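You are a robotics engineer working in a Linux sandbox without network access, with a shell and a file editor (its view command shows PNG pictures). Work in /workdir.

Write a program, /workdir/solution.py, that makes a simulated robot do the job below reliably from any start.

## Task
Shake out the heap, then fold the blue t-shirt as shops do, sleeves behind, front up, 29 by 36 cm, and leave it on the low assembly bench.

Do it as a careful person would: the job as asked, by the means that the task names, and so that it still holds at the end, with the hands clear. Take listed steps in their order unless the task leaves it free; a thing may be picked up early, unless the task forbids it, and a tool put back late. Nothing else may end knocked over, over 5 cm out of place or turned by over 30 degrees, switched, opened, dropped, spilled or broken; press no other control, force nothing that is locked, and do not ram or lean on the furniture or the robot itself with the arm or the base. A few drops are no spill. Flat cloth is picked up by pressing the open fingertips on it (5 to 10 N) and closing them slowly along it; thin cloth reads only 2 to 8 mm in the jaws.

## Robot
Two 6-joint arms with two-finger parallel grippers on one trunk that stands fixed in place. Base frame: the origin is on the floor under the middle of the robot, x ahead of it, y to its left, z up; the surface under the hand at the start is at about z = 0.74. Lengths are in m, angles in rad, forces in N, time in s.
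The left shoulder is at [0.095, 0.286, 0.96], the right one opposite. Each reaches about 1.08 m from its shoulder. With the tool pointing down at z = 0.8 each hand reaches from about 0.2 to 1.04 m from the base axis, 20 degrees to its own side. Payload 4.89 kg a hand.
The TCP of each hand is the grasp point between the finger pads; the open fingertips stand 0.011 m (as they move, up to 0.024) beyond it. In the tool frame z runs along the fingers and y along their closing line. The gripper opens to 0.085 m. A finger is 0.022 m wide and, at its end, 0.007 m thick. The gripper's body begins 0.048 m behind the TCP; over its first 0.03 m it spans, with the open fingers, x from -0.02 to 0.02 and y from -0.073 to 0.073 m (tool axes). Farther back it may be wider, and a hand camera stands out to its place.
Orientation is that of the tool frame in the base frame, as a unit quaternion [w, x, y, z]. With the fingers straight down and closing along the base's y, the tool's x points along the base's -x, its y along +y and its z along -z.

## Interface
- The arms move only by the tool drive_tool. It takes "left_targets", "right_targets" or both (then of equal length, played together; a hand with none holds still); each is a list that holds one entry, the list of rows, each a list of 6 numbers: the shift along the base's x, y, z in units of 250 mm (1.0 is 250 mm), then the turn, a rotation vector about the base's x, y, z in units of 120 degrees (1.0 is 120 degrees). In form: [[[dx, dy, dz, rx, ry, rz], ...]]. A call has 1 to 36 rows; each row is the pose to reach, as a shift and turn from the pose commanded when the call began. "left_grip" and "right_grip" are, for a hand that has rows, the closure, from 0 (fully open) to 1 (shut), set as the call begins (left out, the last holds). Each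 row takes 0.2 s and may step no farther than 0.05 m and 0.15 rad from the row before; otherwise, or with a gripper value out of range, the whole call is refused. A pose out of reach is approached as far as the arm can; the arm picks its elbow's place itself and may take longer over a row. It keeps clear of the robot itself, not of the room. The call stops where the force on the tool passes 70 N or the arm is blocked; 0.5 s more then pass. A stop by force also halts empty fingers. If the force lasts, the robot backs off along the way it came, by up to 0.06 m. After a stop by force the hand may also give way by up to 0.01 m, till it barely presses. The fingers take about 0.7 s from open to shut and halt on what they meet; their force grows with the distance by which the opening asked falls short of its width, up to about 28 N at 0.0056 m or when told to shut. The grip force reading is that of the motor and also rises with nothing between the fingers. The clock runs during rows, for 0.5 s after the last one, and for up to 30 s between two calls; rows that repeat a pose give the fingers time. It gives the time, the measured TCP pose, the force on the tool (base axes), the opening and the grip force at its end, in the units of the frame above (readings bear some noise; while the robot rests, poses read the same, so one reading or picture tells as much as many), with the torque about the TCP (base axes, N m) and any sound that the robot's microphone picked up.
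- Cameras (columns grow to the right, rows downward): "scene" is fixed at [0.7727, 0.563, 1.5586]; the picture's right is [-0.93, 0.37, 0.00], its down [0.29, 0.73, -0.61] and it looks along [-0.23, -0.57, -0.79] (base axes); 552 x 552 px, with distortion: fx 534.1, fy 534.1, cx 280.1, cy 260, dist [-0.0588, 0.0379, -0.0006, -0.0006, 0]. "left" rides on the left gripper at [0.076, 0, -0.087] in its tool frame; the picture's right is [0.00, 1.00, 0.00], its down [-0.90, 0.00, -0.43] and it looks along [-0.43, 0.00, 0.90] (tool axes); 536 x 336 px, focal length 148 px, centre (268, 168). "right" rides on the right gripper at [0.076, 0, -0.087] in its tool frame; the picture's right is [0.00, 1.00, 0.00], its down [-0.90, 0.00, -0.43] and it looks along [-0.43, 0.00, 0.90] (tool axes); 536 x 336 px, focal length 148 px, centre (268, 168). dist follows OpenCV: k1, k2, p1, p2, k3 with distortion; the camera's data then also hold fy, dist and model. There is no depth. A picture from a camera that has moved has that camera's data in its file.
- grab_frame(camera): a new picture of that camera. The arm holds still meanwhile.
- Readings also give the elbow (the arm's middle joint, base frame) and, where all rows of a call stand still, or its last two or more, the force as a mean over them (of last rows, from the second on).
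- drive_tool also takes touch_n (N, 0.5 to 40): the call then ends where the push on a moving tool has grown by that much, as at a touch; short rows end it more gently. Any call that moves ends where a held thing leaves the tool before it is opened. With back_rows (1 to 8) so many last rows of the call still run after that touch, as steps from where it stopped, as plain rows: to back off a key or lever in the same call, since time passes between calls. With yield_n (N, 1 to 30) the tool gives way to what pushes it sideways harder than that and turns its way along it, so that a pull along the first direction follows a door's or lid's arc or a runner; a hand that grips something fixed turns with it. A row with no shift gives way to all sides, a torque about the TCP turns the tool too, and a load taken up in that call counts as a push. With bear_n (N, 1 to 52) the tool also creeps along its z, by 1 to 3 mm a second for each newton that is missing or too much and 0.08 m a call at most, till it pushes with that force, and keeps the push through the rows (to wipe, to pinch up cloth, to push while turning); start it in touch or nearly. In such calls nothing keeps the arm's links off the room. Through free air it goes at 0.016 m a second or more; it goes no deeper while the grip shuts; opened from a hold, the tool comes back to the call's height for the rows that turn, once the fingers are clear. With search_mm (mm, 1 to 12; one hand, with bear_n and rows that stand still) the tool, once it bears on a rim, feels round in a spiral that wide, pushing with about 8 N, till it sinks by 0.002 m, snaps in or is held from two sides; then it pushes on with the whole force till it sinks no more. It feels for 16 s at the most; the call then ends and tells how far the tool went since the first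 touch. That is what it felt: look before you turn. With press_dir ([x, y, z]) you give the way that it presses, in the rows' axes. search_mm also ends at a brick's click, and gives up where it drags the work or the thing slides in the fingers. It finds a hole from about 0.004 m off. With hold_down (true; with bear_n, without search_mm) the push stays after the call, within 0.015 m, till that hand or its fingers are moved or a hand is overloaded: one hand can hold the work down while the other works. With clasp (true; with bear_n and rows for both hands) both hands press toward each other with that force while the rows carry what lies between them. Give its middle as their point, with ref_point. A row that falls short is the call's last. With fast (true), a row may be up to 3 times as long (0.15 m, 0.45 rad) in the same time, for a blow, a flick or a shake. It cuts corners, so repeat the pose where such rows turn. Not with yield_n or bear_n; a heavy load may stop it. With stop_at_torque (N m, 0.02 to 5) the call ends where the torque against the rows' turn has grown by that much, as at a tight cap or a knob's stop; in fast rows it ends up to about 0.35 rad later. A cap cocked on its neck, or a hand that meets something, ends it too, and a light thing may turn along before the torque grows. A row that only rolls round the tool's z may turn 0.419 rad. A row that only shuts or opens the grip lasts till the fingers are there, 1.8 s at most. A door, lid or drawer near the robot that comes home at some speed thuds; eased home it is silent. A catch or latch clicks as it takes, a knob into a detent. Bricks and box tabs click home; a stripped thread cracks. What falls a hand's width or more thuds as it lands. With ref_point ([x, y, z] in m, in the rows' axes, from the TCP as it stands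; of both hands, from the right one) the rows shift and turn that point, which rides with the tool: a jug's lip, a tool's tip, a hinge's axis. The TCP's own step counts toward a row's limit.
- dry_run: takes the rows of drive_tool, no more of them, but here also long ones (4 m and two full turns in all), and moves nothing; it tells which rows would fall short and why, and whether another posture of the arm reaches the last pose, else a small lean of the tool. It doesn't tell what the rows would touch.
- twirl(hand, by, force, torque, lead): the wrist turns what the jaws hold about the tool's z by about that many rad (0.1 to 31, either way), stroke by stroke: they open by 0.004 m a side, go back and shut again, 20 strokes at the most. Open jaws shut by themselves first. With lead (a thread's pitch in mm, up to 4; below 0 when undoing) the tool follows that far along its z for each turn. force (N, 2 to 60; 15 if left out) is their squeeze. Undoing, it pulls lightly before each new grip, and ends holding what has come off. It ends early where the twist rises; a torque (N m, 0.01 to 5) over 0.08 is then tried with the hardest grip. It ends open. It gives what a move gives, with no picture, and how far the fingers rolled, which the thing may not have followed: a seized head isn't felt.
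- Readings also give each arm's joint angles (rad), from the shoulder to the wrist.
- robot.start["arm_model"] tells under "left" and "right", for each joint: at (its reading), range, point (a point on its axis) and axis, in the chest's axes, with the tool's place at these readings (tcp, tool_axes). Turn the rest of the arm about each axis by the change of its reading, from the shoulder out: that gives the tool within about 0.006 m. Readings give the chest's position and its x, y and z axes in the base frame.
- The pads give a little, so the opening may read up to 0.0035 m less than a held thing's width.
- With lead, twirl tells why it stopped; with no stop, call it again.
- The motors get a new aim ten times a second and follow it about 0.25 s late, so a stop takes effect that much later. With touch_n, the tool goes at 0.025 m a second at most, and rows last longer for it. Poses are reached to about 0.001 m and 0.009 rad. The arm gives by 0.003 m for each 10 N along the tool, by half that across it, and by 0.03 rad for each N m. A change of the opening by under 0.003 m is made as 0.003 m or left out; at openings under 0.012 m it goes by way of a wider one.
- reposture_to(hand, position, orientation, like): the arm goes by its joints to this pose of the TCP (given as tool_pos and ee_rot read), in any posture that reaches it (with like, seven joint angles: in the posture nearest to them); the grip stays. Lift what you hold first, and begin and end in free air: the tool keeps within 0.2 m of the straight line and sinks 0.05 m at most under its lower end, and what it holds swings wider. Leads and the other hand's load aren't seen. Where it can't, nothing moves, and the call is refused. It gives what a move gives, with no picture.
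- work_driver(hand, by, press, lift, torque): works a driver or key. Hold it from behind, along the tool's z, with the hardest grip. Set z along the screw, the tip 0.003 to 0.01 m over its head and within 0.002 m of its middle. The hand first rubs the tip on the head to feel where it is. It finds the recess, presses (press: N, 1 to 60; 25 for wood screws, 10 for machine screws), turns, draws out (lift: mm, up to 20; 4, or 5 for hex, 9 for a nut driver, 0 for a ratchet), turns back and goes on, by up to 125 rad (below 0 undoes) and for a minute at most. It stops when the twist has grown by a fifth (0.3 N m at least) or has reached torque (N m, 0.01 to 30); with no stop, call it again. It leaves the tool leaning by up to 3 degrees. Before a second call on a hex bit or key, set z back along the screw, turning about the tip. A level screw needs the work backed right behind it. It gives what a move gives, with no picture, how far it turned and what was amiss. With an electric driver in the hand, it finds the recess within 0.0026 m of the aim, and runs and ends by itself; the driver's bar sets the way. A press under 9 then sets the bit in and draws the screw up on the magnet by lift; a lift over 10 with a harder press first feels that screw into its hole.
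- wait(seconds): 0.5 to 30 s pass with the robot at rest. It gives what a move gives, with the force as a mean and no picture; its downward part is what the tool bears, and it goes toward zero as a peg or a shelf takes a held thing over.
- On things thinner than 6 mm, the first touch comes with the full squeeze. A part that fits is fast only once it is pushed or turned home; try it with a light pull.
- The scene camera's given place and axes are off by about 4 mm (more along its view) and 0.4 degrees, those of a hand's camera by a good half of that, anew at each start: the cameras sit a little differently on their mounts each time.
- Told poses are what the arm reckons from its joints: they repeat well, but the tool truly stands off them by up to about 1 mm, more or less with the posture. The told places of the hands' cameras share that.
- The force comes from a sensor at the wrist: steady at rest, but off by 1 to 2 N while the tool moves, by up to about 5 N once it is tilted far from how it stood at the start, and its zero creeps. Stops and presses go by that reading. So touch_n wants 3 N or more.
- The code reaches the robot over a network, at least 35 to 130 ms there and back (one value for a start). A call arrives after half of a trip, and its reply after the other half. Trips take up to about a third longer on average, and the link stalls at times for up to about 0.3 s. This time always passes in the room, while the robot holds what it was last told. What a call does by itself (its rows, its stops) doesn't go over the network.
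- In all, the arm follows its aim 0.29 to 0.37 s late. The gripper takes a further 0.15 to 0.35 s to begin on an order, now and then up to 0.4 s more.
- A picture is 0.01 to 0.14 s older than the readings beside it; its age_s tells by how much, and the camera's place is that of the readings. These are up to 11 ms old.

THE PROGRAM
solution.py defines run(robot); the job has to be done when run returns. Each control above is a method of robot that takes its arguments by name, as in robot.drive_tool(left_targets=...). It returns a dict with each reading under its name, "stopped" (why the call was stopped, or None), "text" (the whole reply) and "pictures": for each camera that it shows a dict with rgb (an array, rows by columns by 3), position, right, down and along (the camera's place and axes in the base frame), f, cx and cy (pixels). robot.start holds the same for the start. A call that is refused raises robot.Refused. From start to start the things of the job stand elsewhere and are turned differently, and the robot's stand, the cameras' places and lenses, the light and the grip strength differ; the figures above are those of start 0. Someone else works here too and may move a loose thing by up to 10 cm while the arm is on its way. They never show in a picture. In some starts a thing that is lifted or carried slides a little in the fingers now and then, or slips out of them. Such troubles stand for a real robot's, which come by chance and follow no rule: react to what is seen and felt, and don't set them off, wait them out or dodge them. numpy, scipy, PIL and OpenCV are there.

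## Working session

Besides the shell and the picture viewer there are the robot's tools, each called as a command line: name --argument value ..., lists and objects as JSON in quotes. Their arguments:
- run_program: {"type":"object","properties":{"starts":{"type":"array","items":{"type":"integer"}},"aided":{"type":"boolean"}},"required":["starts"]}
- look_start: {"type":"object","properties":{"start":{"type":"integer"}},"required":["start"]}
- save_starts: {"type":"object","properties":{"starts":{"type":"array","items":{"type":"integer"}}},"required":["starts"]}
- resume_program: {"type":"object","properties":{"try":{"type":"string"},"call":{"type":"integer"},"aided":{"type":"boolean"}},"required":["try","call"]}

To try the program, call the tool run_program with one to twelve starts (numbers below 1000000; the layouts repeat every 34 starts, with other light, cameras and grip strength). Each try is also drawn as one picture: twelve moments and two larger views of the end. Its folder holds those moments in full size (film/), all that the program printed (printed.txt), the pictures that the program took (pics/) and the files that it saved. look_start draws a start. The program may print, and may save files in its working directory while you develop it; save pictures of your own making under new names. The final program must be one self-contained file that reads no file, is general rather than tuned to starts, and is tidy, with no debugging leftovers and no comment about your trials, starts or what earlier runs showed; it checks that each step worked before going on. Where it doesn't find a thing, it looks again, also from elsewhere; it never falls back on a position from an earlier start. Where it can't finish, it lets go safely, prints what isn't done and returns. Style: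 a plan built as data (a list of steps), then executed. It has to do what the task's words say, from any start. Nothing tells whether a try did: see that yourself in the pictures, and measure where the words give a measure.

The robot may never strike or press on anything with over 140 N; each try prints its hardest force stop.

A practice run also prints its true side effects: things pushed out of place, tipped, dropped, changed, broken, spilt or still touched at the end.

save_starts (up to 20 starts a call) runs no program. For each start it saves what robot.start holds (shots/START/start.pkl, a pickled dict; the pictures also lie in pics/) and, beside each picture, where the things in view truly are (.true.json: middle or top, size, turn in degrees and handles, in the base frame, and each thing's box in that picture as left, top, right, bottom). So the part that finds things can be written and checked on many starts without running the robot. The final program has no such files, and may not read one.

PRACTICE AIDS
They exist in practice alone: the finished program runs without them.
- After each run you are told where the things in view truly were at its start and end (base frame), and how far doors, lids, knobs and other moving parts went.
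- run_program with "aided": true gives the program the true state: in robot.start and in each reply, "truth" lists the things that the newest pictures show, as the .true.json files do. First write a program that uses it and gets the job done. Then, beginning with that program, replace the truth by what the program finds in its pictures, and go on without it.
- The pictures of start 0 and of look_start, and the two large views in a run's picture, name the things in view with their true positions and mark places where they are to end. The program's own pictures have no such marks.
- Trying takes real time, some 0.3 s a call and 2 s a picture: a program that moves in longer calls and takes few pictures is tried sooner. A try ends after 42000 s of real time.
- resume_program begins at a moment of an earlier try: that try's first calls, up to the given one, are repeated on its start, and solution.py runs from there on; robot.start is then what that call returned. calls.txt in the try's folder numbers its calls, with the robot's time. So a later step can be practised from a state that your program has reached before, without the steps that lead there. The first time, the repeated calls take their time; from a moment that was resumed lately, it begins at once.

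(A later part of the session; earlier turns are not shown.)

View /workdir/v/a.png

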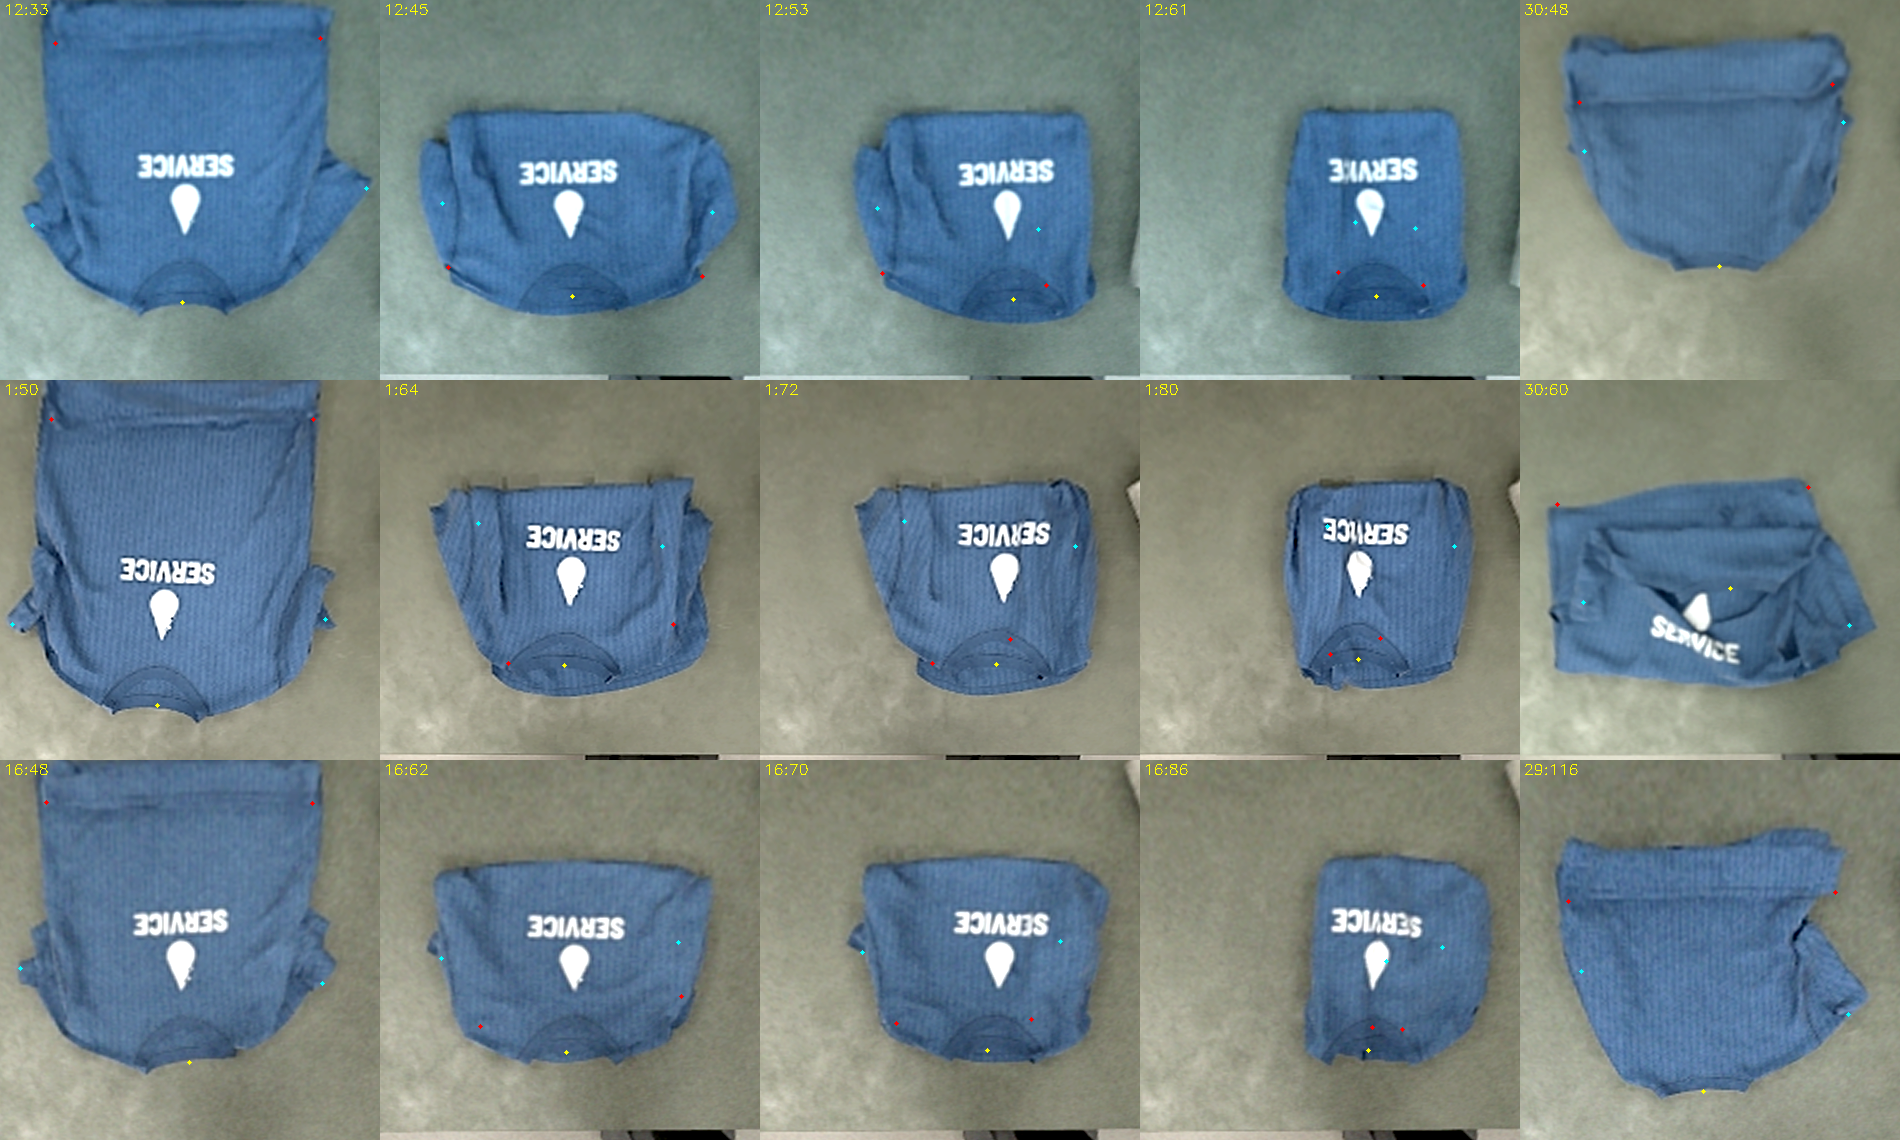

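View /workdir/runs/012_start12/film.png

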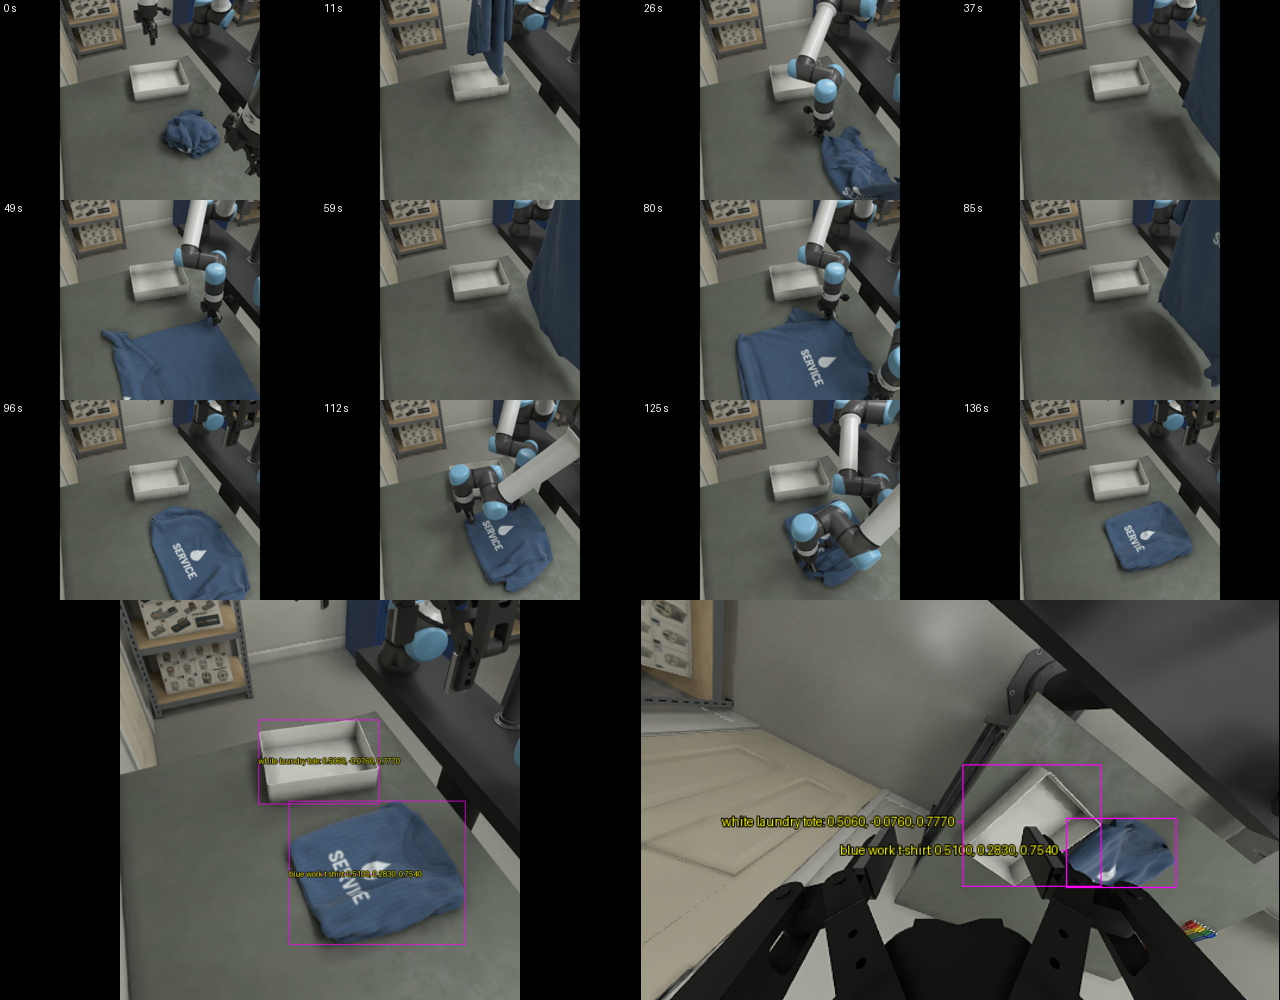

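```bash
cd /workdir; ls; wc -l src/*.py dev/*.py; cat src/a_head.py src/b_kin.py src/c_motion.py
```

```text
build.sh
dev
keep
keep.sh
pics
runs
shots
solution.py
src
src_011
src_012A
src_old
start0
v
    43 src/a_head.py
   111 src/b_kin.py
   120 src/c_motion.py
   149 src/d_view.py
   159 src/e_work.py
   227 src/f_plan.py
    43 dev/chain.py
    11 dev/chain2.py
    18 dev/chain3.py
    41 dev/chain4.py
    20 dev/chain5.py
    15 dev/chain6.py
    13 dev/e1.py
    20 dev/e2.py
    69 dev/e3.py
    35 dev/e4.py
    27 dev/e5.py
    51 dev/feas.py
    24 dev/feas2.py
    15 dev/fitbody.py
    35 dev/fitcol.py
    30 dev/fitcol2.py
    21 dev/hang.py
    21 dev/heaps.py
    68 dev/lib0.py
    34 dev/mock0.py
    72 dev/mock1.py
    11 dev/mont.py
    16 dev/overview.py
    30 dev/p1.py
    15 dev/p2.py
    22 dev/p3.py
    16 dev/p4.py
     9 dev/p5.py
    10 dev/p6.py
    62 dev/proxy.py
    19 dev/s1.py
    34 dev/util.py
    12 dev/v10.py
    13 dev/v11.py
    11 dev/v5.py
    20 dev/v5b.py
     9 dev/v8.py
    11 dev/v9.py
     5 dev/var.py
    15 dev/z1.py
  1832 total
"""Shake out a heaped t-shirt and fold it as shops do: sleeves behind, front up."""
from collections import Counter
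from dataclasses import dataclass
from typing import Callable

import cv2
import numpy as np
from scipy import ndimage
from scipy.spatial import cKDTree
from scipy.spatial.transform import Rotation

HANDS = ("left", "right")
BENCH_Z, BENCH_DEPTH, TOTE_HEIGHT = 0.74, 0.8, 0.075
UP = np.array([0.0, 0.0, 1.0])


class Setback(Exception):
    """A step did not have the result that the next one needs."""


# ---------------------------------------------------------------- plane geometry

def unit(v):
    return np.asarray(v, float) / max(np.linalg.norm(v), 1e-9)


def heading(v):
    return float(np.arctan2(v[1], v[0]))


def toward(angle):
    return np.array([np.cos(angle), np.sin(angle)])


def wrap(angle, period=2 * np.pi):
    return (angle + period / 2) % period - period / 2


def above(xy, height):
    """The point at a height over the bench top."""
    return np.array([xy[0], xy[1], BENCH_Z + height])


# ---------------------------------------------------------------- arm geometry

SIDE = {"left": 1.0, "right": -1.0}
ARM_BASE = {hand: np.array([0.06, 0.42 * SIDE[hand], 0.96]) for hand in HANDS}
UPPER_ARM, FOREARM, WRIST_OFFSET, WRIST_LINK, TOOL_LENGTH = 0.425, 0.3922, 0.1335, 0.0999, 0.2422
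ARM_RADII = np.repeat([0.068, 0.092, 0.057, 0.101, 0.068, 0.05, 0.042, 0.054], [1, 1, 6, 1, 2, 5, 4, 2])
WRIST_SPHERES = slice(14, 17)
ARM_CLEARANCES = (0.07, 0.05, 0.03)
MAX_TWIST, LOW_REACH = 2.0, 0.985
GRIPPER_SPHERES = np.array([(0.076, 0, -0.1, 0.028), (0, 0.055, -0.065, 0.02), (0, -0.055, -0.065, 0.02),
                            (0, 0, -0.11, 0.04), (0, 0, -0.17, 0.045), (0, 0, -0.24, 0.06)])
FINGERS_DOWN = Rotation.from_matrix(np.diag([-1.0, 1.0, -1.0]))
LEANS = np.array([(a, b, 0.0) for a in range(-18, 19) for b in range(-18, 19) if np.hypot(a, b) <= 18]) * 0.08


def tool_turn(yaw=0.0, lean=0.0):
    """Fingers down and closing across the direction yaw, their tips swung toward it by lean."""
    return Rotation.from_euler("ZY", np.stack(np.broadcast_arrays(yaw, np.negative(lean)), -1)) * FINGERS_DOWN


def yaw_of(turn):
    return heading(turn.apply([0.0, 1.0, 0.0])) - np.pi / 2


def outward(hand, position):
    return heading(position[:2] - ARM_BASE[hand][:2])


def postures(hand, position, turns):
    """For each turn of the tool at a position: whether it is reached with ease, and spheres that cover the arm."""
    def dot(a, b):
        return np.sum(a * b, axis=-1, keepdims=True)

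    mirror = np.array([1.0, SIDE[hand], 1.0])
    axes = turns.as_matrix().reshape(-1, 3, 3)
    tool_x, tool_z = axes[:, :, 0] * mirror, axes[:, :, 2] * mirror
    tcp = (position - ARM_BASE[hand]) * mirror
    wrist = tcp - TOOL_LENGTH * tool_z
    radius = np.hypot(wrist[:, :1], wrist[:, 1:2])
    pan = np.arctan2(wrist[:, 1:2], wrist[:, :1]) + np.arcsin(np.minimum(WRIST_OFFSET / radius, 1.0))
    ahead = np.hstack([np.cos(pan), np.sin(pan), 0 * pan])
    aside = np.cross(UP, ahead)
    link = dot(tool_z, ahead) * UP - tool_z[:, 2:] * ahead
    link /= np.sqrt(dot(link, link)) + 1e-9
    offset = WRIST_OFFSET * aside
    forearm_end = wrist - WRIST_LINK * link + offset
    span = np.sqrt(dot(forearm_end, forearm_end))
    roll = np.arctan2(dot(link, np.cross(tool_x, tool_z)), -dot(link, tool_x))
    bend = np.arccos(np.clip((UPPER_ARM ** 2 + span ** 2 - FOREARM ** 2) / (2 * UPPER_ARM * span), -1, 1))
    slope = np.arctan2(forearm_end[:, 2:], dot(forearm_end, ahead)) + bend
    elbow = UPPER_ARM * (np.cos(slope) * ahead + np.sin(slope) * UP)
    reached = ((radius > 0.27) & (wrist[:, :1] > 0.19) & (np.abs(dot(tool_z, aside)) < 0.92)
               & (span > 0.19) & (span < 0.803) & (np.abs(roll) < 2.9))
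    spheres = ([-0.3 * offset, -1.15 * offset] + [part * elbow - offset for part in np.linspace(0.15, 0.9, 6)]
               + [elbow - part * offset for part in (1.15, 0.55)]
               + [elbow + part * (forearm_end - elbow) for part in np.linspace(0, 1, 5)]
               + [forearm_end - offset / 2, forearm_end - offset - 0.02 * link]
               + [wrist + along * tool_z for along in (-0.025, 0.03, 0.08, 0.13, 0.18)])
    return reached[:, 0], np.stack(spheres, axis=1) * mirror + ARM_BASE[hand]


def cheapest_turns(options, clearance):
    """Of each hand's (position, turns, costs), the pair that is reached and keeps the arms apart, or None."""
    usable = []
    for hand in HANDS:
        position, turns, costs = options[hand]
        reached, spheres = postures(hand, position, turns)
        order = np.argsort(costs)
        order = order[reached[order] | (len(costs) == 1)]
        usable.append((order, costs[order], spheres[order]))
    (left, left_costs, left_spheres), (right, right_costs, right_spheres) = usable
    limits = (ARM_RADII[:, None] + ARM_RADII + clearance) ** 2
    best, least = None, np.inf
    for index, cost, spheres in zip(left, left_costs, left_spheres):
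        others = right_spheres[:np.searchsorted(right_costs, least - cost)]
        if not len(others):
            break
        gaps = np.sum(others ** 2, axis=2, keepdims=True) + np.sum(spheres ** 2, axis=1) - 2 * others @ spheres.T
        clear = np.flatnonzero(np.all(gaps > limits, axis=(1, 2)))
        if len(clear):
            best, least = (index, right[clear[0]]), cost + right_costs[clear[0]]
    return best and {hand: options[hand][1][index] for hand, index in zip(HANDS, best)}


def crowding(hand, position, turns, right_bound):
    """For each turn, how deep the gripper, its camera or the wrist come into the bench or a tote beyond right_bound."""
    gripper = position + GRIPPER_SPHERES[:, :3] @ turns.as_matrix().transpose(0, 2, 1)
    centres = np.concatenate([gripper, postures(hand, position, turns)[1][:, WRIST_SPHERES]], axis=1)
    radii = np.r_[GRIPPER_SPHERES[:, 3], ARM_RADII[WRIST_SPHERES] + 0.015]
    over_bench = centres[..., 2] - radii - BENCH_Z
    off_tote = np.maximum(over_bench - TOTE_HEIGHT, centres[..., 1] - radii - right_bound)
    return np.maximum(0.01 - np.minimum(over_bench, off_tote), 0).max(axis=1)


def fixed_option(position, turn):
    return position, Rotation.concatenate([turn]), np.zeros(1)


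def lean_options(position, turn):
    return position, Rotation.from_rotvec(LEANS) * turn, np.sum(LEANS ** 2, axis=1)


def pinch_options(hand, xy, closing):
    """Turns that put both fingertips on the bench at xy, the cheapest upright and closing along a direction."""
    off, lean = (grid.ravel() for grid in np.meshgrid(np.arange(24) * np.pi / 12, np.arange(-8, 8) * 0.1))
    yaw = closing + np.pi / 2 + off
    twist = np.abs(wrap(yaw - outward(hand, xy)))
    costs = 0.25 * wrap(off, np.pi) ** 2 + lean ** 2 + 0.012 * twist ** 2
    return above(xy, 0.02), tool_turn(yaw, lean)[twist < MAX_TWIST], costs[twist < MAX_TWIST]


# ---------------------------------------------------------------- moving the hands

ROW_TIME, ROW_SHIFT, ROW_TURN, MAX_ROWS = 0.2, 0.25, np.radians(120), 36
PLAIN_ROW, FAST_ROW = (0.049, 0.14), (0.148, 0.43)
FULL_OPENING, EMPTY_OPENING = 0.085, 0.0012


@dataclass
class Waypoint:
    position: np.ndarray
    turn: Rotation
    speed: float = 0.45


class Arms:
    """Both arms, driven through waypoints in the base frame."""

    def __init__(self, robot):
        self.robot = robot
        self.readings = robot.start
        self.right_bound = -np.inf

    def position(self, hand):
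        return np.array(self.readings[hand + "_tool_pos"], float)

    def turn(self, hand):
        return Rotation.from_quat(np.roll(self.readings[hand + "_ee_rot"], -1))

    def poses(self, hands):
        return {hand: (self.position(hand), self.turn(hand)) for hand in hands}

    def distance_to(self, poses):
        return max(np.linalg.norm(self.position(hand) - position) for hand, (position, _) in poses.items())

    def holds(self, hand):
        return EMPTY_OPENING < self.readings[hand + "_gripper_width"] < 0.03

    def picture(self, camera):
        return self.robot.grab_frame(camera=camera)["pictures"][camera]

    def drive(self, rows, openings=None, **options):
        """One call of drive_tool; gives the reason if it stopped early."""
        for hand in rows:
            options[hand + "_targets"] = [np.asarray(rows[hand], float).tolist()]
        for hand, opening in (openings or {}).items():
            options[hand + "_grip"] = 1.0 - opening / FULL_OPENING
        try:
            self.readings = self.robot.drive_tool(**options)
        except self.robot.Refused as refusal:
            raise Setback(f"a move was refused: {refusal}") from refusal
        return self.readings["stopped"]

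    def stay(self, hands, rows, opening=None, **options):
        openings = None if opening is None else dict.fromkeys(hands, opening)
        return self.drive({hand: np.zeros((rows, 6)) for hand in hands}, openings, **options)

    def choose(self, options):
        """The cheapest turns for the hands that have options, while any other hand stays where it is."""
        options = {hand: (position, turns, costs + 40 * crowding(hand, position, turns, self.right_bound))
                   for hand, (position, turns, costs) in options.items()}
        options = {hand: options.get(hand) or fixed_option(self.position(hand), self.turn(hand)) for hand in HANDS}
        return next(filter(None, (cheapest_turns(options, clearance) for clearance in ARM_CLEARANCES)), None)

    def leaned(self, poses):
        """The poses, with the tools leaning as far as reach and the room between the arms demand."""
        turns = self.choose({hand: lean_options(*pose) for hand, pose in poses.items()})
        return {hand: (position, turns[hand] if turns else turn) for hand, (position, turn) in poses.items()}

    def poses_along(self, routes, limits):
        """Row by row, the poses of the hands on routes of equally many waypoints."""
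        poses = [self.poses(routes)]
        for leg in zip(*routes.values()):
            goal = {hand: (w.position, w.turn) for hand, w in zip(routes, leg)}
            step = min(w.speed for w in leg) * ROW_TIME
            for pose in between(poses[-1], self.leaned(goal), step, 0.8 * limits[1]):
                poses += between(poses[-1], self.leaned(pose), *limits)
        return poses

    def follow(self, routes, openings=None, touch=None):
        """Move the hands together through their waypoints, or with touch until they meet that force."""
        options, limits = ({"touch_n": touch}, PLAIN_ROW) if touch else ({"fast": True}, FAST_ROW)
        poses, shortfalls = self.poses_along(routes, limits), 0
        while len(poses) > 1:
            rows = rows_of_call(poses)
            count = min(map(len, rows.values()))
            stopped = self.drive(rows, openings, **options)
            if stopped and touch:
                return
            if stopped or shortfalls > 3:
                raise Setback(stopped or "a hand does not get to its place")
            if self.distance_to(poses[count]) > 0.015:
                shortfalls += 1
                count = min(np.argmin([self.distance_to(pose) for pose in poses[:count + 1]]) + 2, len(poses) - 1)
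                here = self.poses(routes)
                poses[count:count + 1] = [here] + between(here, poses[count], *limits)
            poses, openings = poses[count:], None


def rows_of_call(poses):
    """As many of the poses after the first as one call takes, as rows of drive_tool."""
    rows = {hand: [] for hand in poses[0]}
    for pose in poses[1:MAX_ROWS + 1]:
        for hand, (position, turn) in poses[0].items():
            rows[hand].append(np.r_[(pose[hand][0] - position) / ROW_SHIFT,
                                    (pose[hand][1] * turn.inv()).as_rotvec() / ROW_TURN])
        if any(np.linalg.norm(rows[hand][-1][3:]) > 1.2 for hand in rows):
            break
    return rows


def between(start, goal, step, turn_step):
    """Evenly spaced poses of the hands after start, up to and with goal."""
    shifts = {hand: goal[hand][0] - start[hand][0] for hand in goal}
    turns = {hand: (goal[hand][1] * start[hand][1].inv()).as_rotvec() for hand in goal}
    count = int(np.ceil(max(max(np.linalg.norm(shifts[hand]) / step, np.linalg.norm(turns[hand]) / turn_step, 1)
                            for hand in goal)))
    return [{hand: (start[hand][0] + part * shifts[hand], Rotation.from_rotvec(part * turns[hand]) * start[hand][1])
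             for hand in goal} for part in np.arange(1, count + 1) / count]
```

```bash
cd /workdir; cat src/d_view.py src/e_work.py
```

```text
# ---------------------------------------------------------------- seeing the bench

CELL = 0.004
GRID = np.stack(np.meshgrid(np.arange(0.1, 1.25, CELL), np.arange(-0.6, 1.3, CELL), indexing="ij"), axis=-1)
OWN_FINGERS = np.array([(20, 336), (114, 229), (170, 222), (201, 183), (227, 183), (220, 232), (212, 252), (323, 252),
                        (315, 232), (309, 183), (335, 183), (365, 222), (421, 229), (516, 336)], np.int32)


def onto_bench(pictures, height=0.005):
    """Hand camera pictures as one view of GRID from above: its colours, and where it has any."""
    colours, seen = np.zeros(GRID.shape[:2] + (3,), np.float32), np.zeros(GRID.shape[:2], bool)
    for picture in pictures:
        rays = np.dstack([GRID, np.full(seen.shape, BENCH_Z + height)]) - picture["position"]
        depth = np.maximum(rays @ picture["along"], 1e-3)
        column, row = ((picture[centre] - 0.5 + picture["f"] * (rays @ picture[axis]) / depth).astype(np.float32)
                       for centre, axis in (("cx", "right"), ("cy", "down")))
        free = cv2.fillPoly(np.ones(picture["rgb"].shape[:2], np.float32), [OWN_FINGERS], 0)
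        fresh = (cv2.remap(free, column, row, cv2.INTER_LINEAR) > 0.99) & ~seen
        colours[fresh] = cv2.remap(picture["rgb"].astype(np.float32), column, row, cv2.INTER_LINEAR)[fresh]
        seen |= fresh
    return colours, seen


def within(x_range, y_range):
    return np.all((GRID > [x_range[0], y_range[0]]) & (GRID < [x_range[1], y_range[1]]), axis=-1)


def largest(mask, counted=True):
    """The connected part of a mask that has the most counted cells."""
    labels, _ = ndimage.label(mask)
    sizes = np.bincount(labels[mask & counted], minlength=1)
    return mask & (labels == np.argmax(sizes))


@dataclass
class Lane:
    """The free stretch of the bench: the x of its near edge and the y of the nearest things to the right and left."""
    near: float
    right: float
    left: float

    def at(self, ahead, aside):
        """The place so far from the near edge and from the right bound."""
        return np.array([self.near + ahead, self.right + aside])

    def contains(self, xy, margin):
        x, y = np.moveaxis(xy, -1, 0)
        return ((x > self.near + 0.01) & (x < self.near + BENCH_DEPTH - 0.08)
                & (y > self.right + margin) & (y < self.left - margin))


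class View:
    """What hand camera pictures show on the bench: the cloth, its white print and the free lane."""

    def __init__(self, pictures):
        self.camera = pictures[0]["position"]
        colours, self.seen = onto_bench(pictures)
        red, green, blue = np.moveaxis(np.log(cv2.GaussianBlur(colours, (0, 0), 0.7) + 6), -1, 0)
        middle = self.seen & within((0.36, 0.95), (-0.1, 0.8))
        if not middle.any():
            raise Setback("the bench is not in view")
        plain = middle & (blue - red < np.percentile((blue - red)[middle], 15) + 0.15)
        self.blueness, self.greenness, self.brightness = (
            channel - np.median(channel[plain]) for channel in (blue - red, green - (red + blue) / 2, green))
        bluish = ndimage.binary_opening(self.seen & (self.blueness > 0.22), np.ones((3, 3)))
        pale = self.seen & (self.brightness > 0.25)
        cloth = largest(bluish, middle)
        self.cloth = ndimage.binary_fill_holes(cloth | (pale & ndimage.binary_closing(cloth, np.ones((17, 17)))))
        white = self.cloth & pale
        white &= largest(ndimage.binary_dilation(white, iterations=6), white)
        self.print = GRID[white].mean(axis=0) if white.sum() * CELL ** 2 > 0.005 else None
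        self.cells = GRID[self.cloth]
        self.area = len(self.cells) * CELL ** 2
        self.outline = GRID[self.cloth & ~ndimage.binary_erosion(self.cloth)]
        self.tree = cKDTree(self.cells)

    def shows_all_cloth(self):
        return self.area > 0.02 and self.seen[ndimage.binary_dilation(self.cloth, iterations=2)].all()

    def pointedness(self, points, radius):
        """The share of a disc round each point that is free of cloth: 0.5 at an edge, 0.75 at a square corner."""
        return 1 - self.tree.query_ball_point(points, radius, return_length=True) * CELL ** 2 / (np.pi * radius ** 2)

    def corner(self, direction, points=None):
        """The pointed place of the outline that lies farthest in a direction."""
        points = self.outline if points is None else points
        return points[np.argmax(points @ unit(direction) + 0.08 * self.pointedness(points, 0.04))]

    def nearest_in_reach(self, hand, place):
        beyond = np.maximum(np.linalg.norm(self.outline - ARM_BASE[hand][:2], axis=1) - LOW_REACH, 0)
        return self.outline[np.argmin(np.linalg.norm(self.outline - place, axis=1) + 10 * beyond)]

    def inside(self, tip, depth=0.022):
        """The place on the cloth a little way in from a tip."""
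        return tip + depth * unit(self.cells[self.tree.query_ball_point(tip, 0.05)].mean(axis=0) - tip)

    def near_edge(self):
        """The x of the last straight line across the view before the plain bench top begins."""
        bare = (ndimage.binary_erosion(self.seen, iterations=3) & within((0.15, 0.48), (-0.1, 0.8))
                & ~ndimage.binary_dilation(self.cloth, iterations=8))
        steps = sum(np.abs(ndimage.uniform_filter1d(np.roll(channel, -2, 0) - np.roll(channel, 2, 0), 15, axis=1))
                    for channel in (self.brightness, self.blueness))
        share = np.sum((steps > 0.05) & bare, axis=1) / np.maximum(np.sum(bare, axis=1), 60)
        return max(GRID[share >= 0.6, 0, 0], default=None)

    def lane(self, near):
        """White things are taken to be as high as a tote, and so to stand nearer to the camera than they seem."""
        others = (ndimage.binary_erosion(self.seen & ~self.cloth, iterations=5)
                  & within((near + 0.03, near + BENCH_DEPTH - 0.06), (-1, 2)))
        coloured = others & ((np.abs(self.blueness) > 0.2) | (np.abs(self.greenness) > 0.1))
        darkest = ndimage.minimum_filter(np.where(others, self.brightness, np.inf), 13)
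        brightest = ndimage.maximum_filter(np.where(others, self.brightness, -np.inf), 13)
        white = (others & (self.brightness > np.maximum(np.maximum(darkest + 0.3, brightest - 0.12), 0.3))
                 & ~ndimage.binary_dilation(coloured, iterations=8))
        ys, middle = GRID[0, :, 1], self.camera[1]
        nearer = 1 - TOTE_HEIGHT / (self.camera[2] - BENCH_Z)
        taken = np.r_[ys[coloured.sum(axis=0) >= 3], middle + nearer * (ys[white.sum(axis=0) >= 3] - middle)]
        return Lane(near, max(taken[taken < middle], default=middle - 0.5),
                    min(taken[taken > middle], default=middle + 0.5))


class Sheet:
    """The cloth measured from an origin: u runs to the left, v away from the robot or, with way -1, toward it."""

    def __init__(self, view, origin, across=(0.0, 1.0), way=1):
        self.origin, self.across = np.asarray(origin), unit(across)
        self.along = way * np.array([self.across[1], -self.across[0]])
        self.u, self.v = self.local(view.cells).T
        self.length = self.v.max()

    def local(self, points):
        return (points - self.origin) @ np.array([self.across, self.along]).T

    def place(self, u, v):
        return self.origin + u * self.across + v * self.along

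    def sides(self, vs):
        """At each v, the u of the right and the left edge."""
        return np.array([span(self.u[np.abs(self.v - v) < CELL]) for v in vs]).T

    def first_edge(self, us):
        """At each u, the v where the cloth begins."""
        return np.array([span(self.v[np.abs(self.u - u) < CELL])[0] for u in us])


def span(values):
    return (values.min() - CELL / 4, values.max() + CELL / 4) if len(values) else (np.nan, np.nan)


# ---------------------------------------------------------------- handling cloth

PINCH_OPENING, PINCH_FORCE, TAUT_FORCE = 0.05, 7.0, 3.5
ALONG, ACROSS = 0.0, np.pi / 2
LANE_MARGIN = 0.075
APPROACH_HEIGHTS = {"left": (0.26, 0.11, 0.04, 0.028), "right": (0.13, 0.05, 0.033, 0.028)}
RETREAT_HEIGHTS = {"left": 0.2, "right": 0.13}
PARKED = Waypoint(above((0.42, -0.34), 0.36), tool_turn(0.55), 0.7)
VIEWPOINTS = ((0.58, 0.0, 0.0), (0.58, -0.13, 0.12), (0.56, 0.13, 0.12), (0.5, -0.3, -0.1), (0.5, 0.3, -0.1))


class Worker:
    """The moves that the steps of the plan are made of; each raises Setback if it goes wrong."""

    def __init__(self, robot):
        self.arms = Arms(robot)
        self.lane = None
        self.grips = {}

    def time(self):
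        return self.arms.readings["time_s"]

    def look_from(self, x, y, lean):
        self.arms.follow({"left": [Waypoint(above((x, y), 0.62), tool_turn(0.0, lean), 0.7)], "right": [PARKED]},
                         dict.fromkeys(HANDS, FULL_OPENING))
        return self.arms.picture("left")

    def survey(self):
        """Look down on the bench, from more places if need be, until the whole shirt and its lane are seen."""
        near, middle = (self.lane.near, (self.lane.right + self.lane.left) / 2 - 0.03) if self.lane else (0.19, 0.35)
        pictures = []
        for x, aside, lean in VIEWPOINTS:
            pictures.append(self.look_from(x, middle + aside, lean + 1.25 * (near - 0.245)))
            view = View(pictures)
            edge = self.lane.near if self.lane else view.near_edge()
            if edge and view.shows_all_cloth():
                break
        if not edge or view.area < 0.01:
            raise Setback("the shirt is not to be seen on the bench")
        self.lane = View(pictures[:1]).lane(edge)
        self.arms.right_bound = self.lane.right
        return view

    def pinch(self, spots, closing):
        """Press the open fingertips on the cloth and close them at an angle to the line between the spots, or to x."""
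        if len(spots) == 2:
            closing += heading(spots["left"] - spots["right"])
        turns = self.arms.choose({hand: pinch_options(hand, spot, closing) for hand, spot in spots.items()})
        if not turns:
            raise Setback("the place to pinch is out of reach")
        self.arms.follow({hand: [Waypoint(above(spot, height), turns[hand], speed)
                                 for height, speed in zip(APPROACH_HEIGHTS[hand], (0.7, 0.5, 0.36, 0.1))]
                          for hand, spot in spots.items()}, dict.fromkeys(spots, PINCH_OPENING))
        self.arms.stay(spots, 3, bear_n=PINCH_FORCE, press_dir=[0, 0, -1])
        self.arms.stay(spots, 1, 0.0, bear_n=PINCH_FORCE, press_dir=[0, 0, -1])
        self.grips.update({hand: turns[hand] for hand in spots})
        self.check_grips()

    def check_grips(self):
        for hand in self.grips:
            if not self.arms.holds(hand):
                raise Setback(f"the {hand} hand has no cloth")

    def carry(self, paths, touch=None):
        """Move the cloth along each hand's path of (xy, height, speed)."""
        self.arms.follow({hand: [Waypoint(above(xy, height), self.grips[hand], speed) for xy, height, speed in path]
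                          for hand, path in paths.items()}, touch=touch)
        self.check_grips()

    def where(self, hand):
        position = self.arms.position(hand)
        return position[:2], position[2] - BENCH_Z

    def gap(self):
        return np.linalg.norm(self.arms.position("left") - self.arms.position("right"))

    def lift(self, places, height):
        """Raise the cloth off the bench and take it to places, the tools upright and turning with its edge."""
        swivel = 0.0
        if len(places) == 2:
            swivel = wrap(heading(places["left"] - places["right"])
                          - heading(self.arms.position("left") - self.arms.position("right")))
        routes = {}
        for hand, place in places.items():
            xy, now = self.where(hand)
            twist = wrap(yaw_of(self.grips[hand]) - outward(hand, xy)) + swivel
            twist = np.clip(twist + outward(hand, xy) - outward(hand, place), -MAX_TWIST, MAX_TWIST)
            routes[hand] = [Waypoint(above(xy, max(now, RETREAT_HEIGHTS[hand])), self.grips[hand], 0.35)]
            self.grips[hand] = tool_turn(outward(hand, place) + twist)
            routes[hand].append(Waypoint(above(place, height), self.grips[hand], 0.5))
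        self.arms.follow(routes)
        self.check_grips()

    def spread(self, middle, height, length):
        """Hang the cloth between the hands, across the lane, and stretch it."""
        gap = min(self.gap() - 0.01, length)
        self.lift({hand: np.add(middle, [0, SIDE[hand] * gap / 2]) for hand in HANDS}, height)
        self.stretch(length)

    def stretch(self, length):
        """Draw the hands apart until the cloth is taut or they are that far apart, then ease off."""
        slack = length - self.gap()
        if slack < 0.02:
            return
        line = unit(self.where("left")[0] - self.where("right")[0])
        for shift, touch in ((slack / 2, TAUT_FORCE), (-0.006, None)):
            self.carry({hand: [(self.where(hand)[0] + SIDE[hand] * shift * line, self.where(hand)[1], 0.1)]
                        for hand in HANDS}, touch)

    def shake(self):
        self.arms.follow({hand: [Waypoint(position - dip * UP, turn, 0.74) for dip in (0.11, 0.11, 0, 0) * 2]
                          for hand, (position, turn) in self.arms.poses(self.grips).items()})
        self.check_grips()

    def lay(self, path):
        """Move both hands abreast along a path of (x, height, speed); on their way down they close in to the lane."""
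        paths = {}
        for hand in HANDS:
            y = self.where(hand)[0][1]
            ys = np.clip(y, self.lane.right + LANE_MARGIN, self.lane.left - LANE_MARGIN), y
            paths[hand] = [((x, np.interp(height, (0.06, 0.45), ys)), height, speed) for x, height, speed in path]
        self.carry(paths)

    def release(self):
        hands, self.grips = list(self.grips), {}
        self.arms.stay(hands, 1, 0.04)
        self.arms.follow({hand: [Waypoint(above(self.where(hand)[0], RETREAT_HEIGHTS[hand]), self.arms.turn(hand), 0.3)]
                          for hand in hands})

    def pinch_trail_end(self, expected):
        """With the right hand, find and pinch the end of the cloth that trails from the left one."""
        for back in (0.14, 0.0):
            lookout = expected - [0.03, back]
            self.arms.follow({"right": [Waypoint(above(lookout, 0.28), tool_turn(1.2, 0.4), 0.7)]})
            view = View([self.arms.picture("right")])
            if view.area < 0.005:
                continue
            tip = view.corner([0, -1])
            if view.seen[np.linalg.norm(GRID - tip, axis=-1) < 0.03].all() and self.lane.contains(tip, 0.03):
                spot = view.inside(tip, 0.018)
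                return self.pinch({"right": spot}, heading(spot - tip) + ACROSS)
        raise Setback("the end of the trail is not in view")

    def let_go(self):
        """Put down in the lane whatever is still held, and open the hands."""
        for hand in [hand for hand in self.grips if not self.arms.holds(hand)]:
            xy, height = self.where(hand)
            away = [Waypoint(above(xy, max(height, 0.2)), self.arms.turn(hand), 0.3)] + [PARKED] * (hand == "right")
            self.grips.pop(hand)
            self.arms.follow({hand: away}, {hand: PINCH_OPENING})
        if self.grips:
            low, high = self.lane.at(0.12, 0.12), (self.lane.near + 0.65, self.lane.left - 0.15)
            places = {hand: np.clip(self.where(hand)[0], low, high) for hand in self.grips}
            try:
                self.carry({hand: [(xy, self.where(hand)[1], 0.4), (xy, 0.08, 0.4)] for hand, xy in places.items()})
            finally:
                self.release()
```

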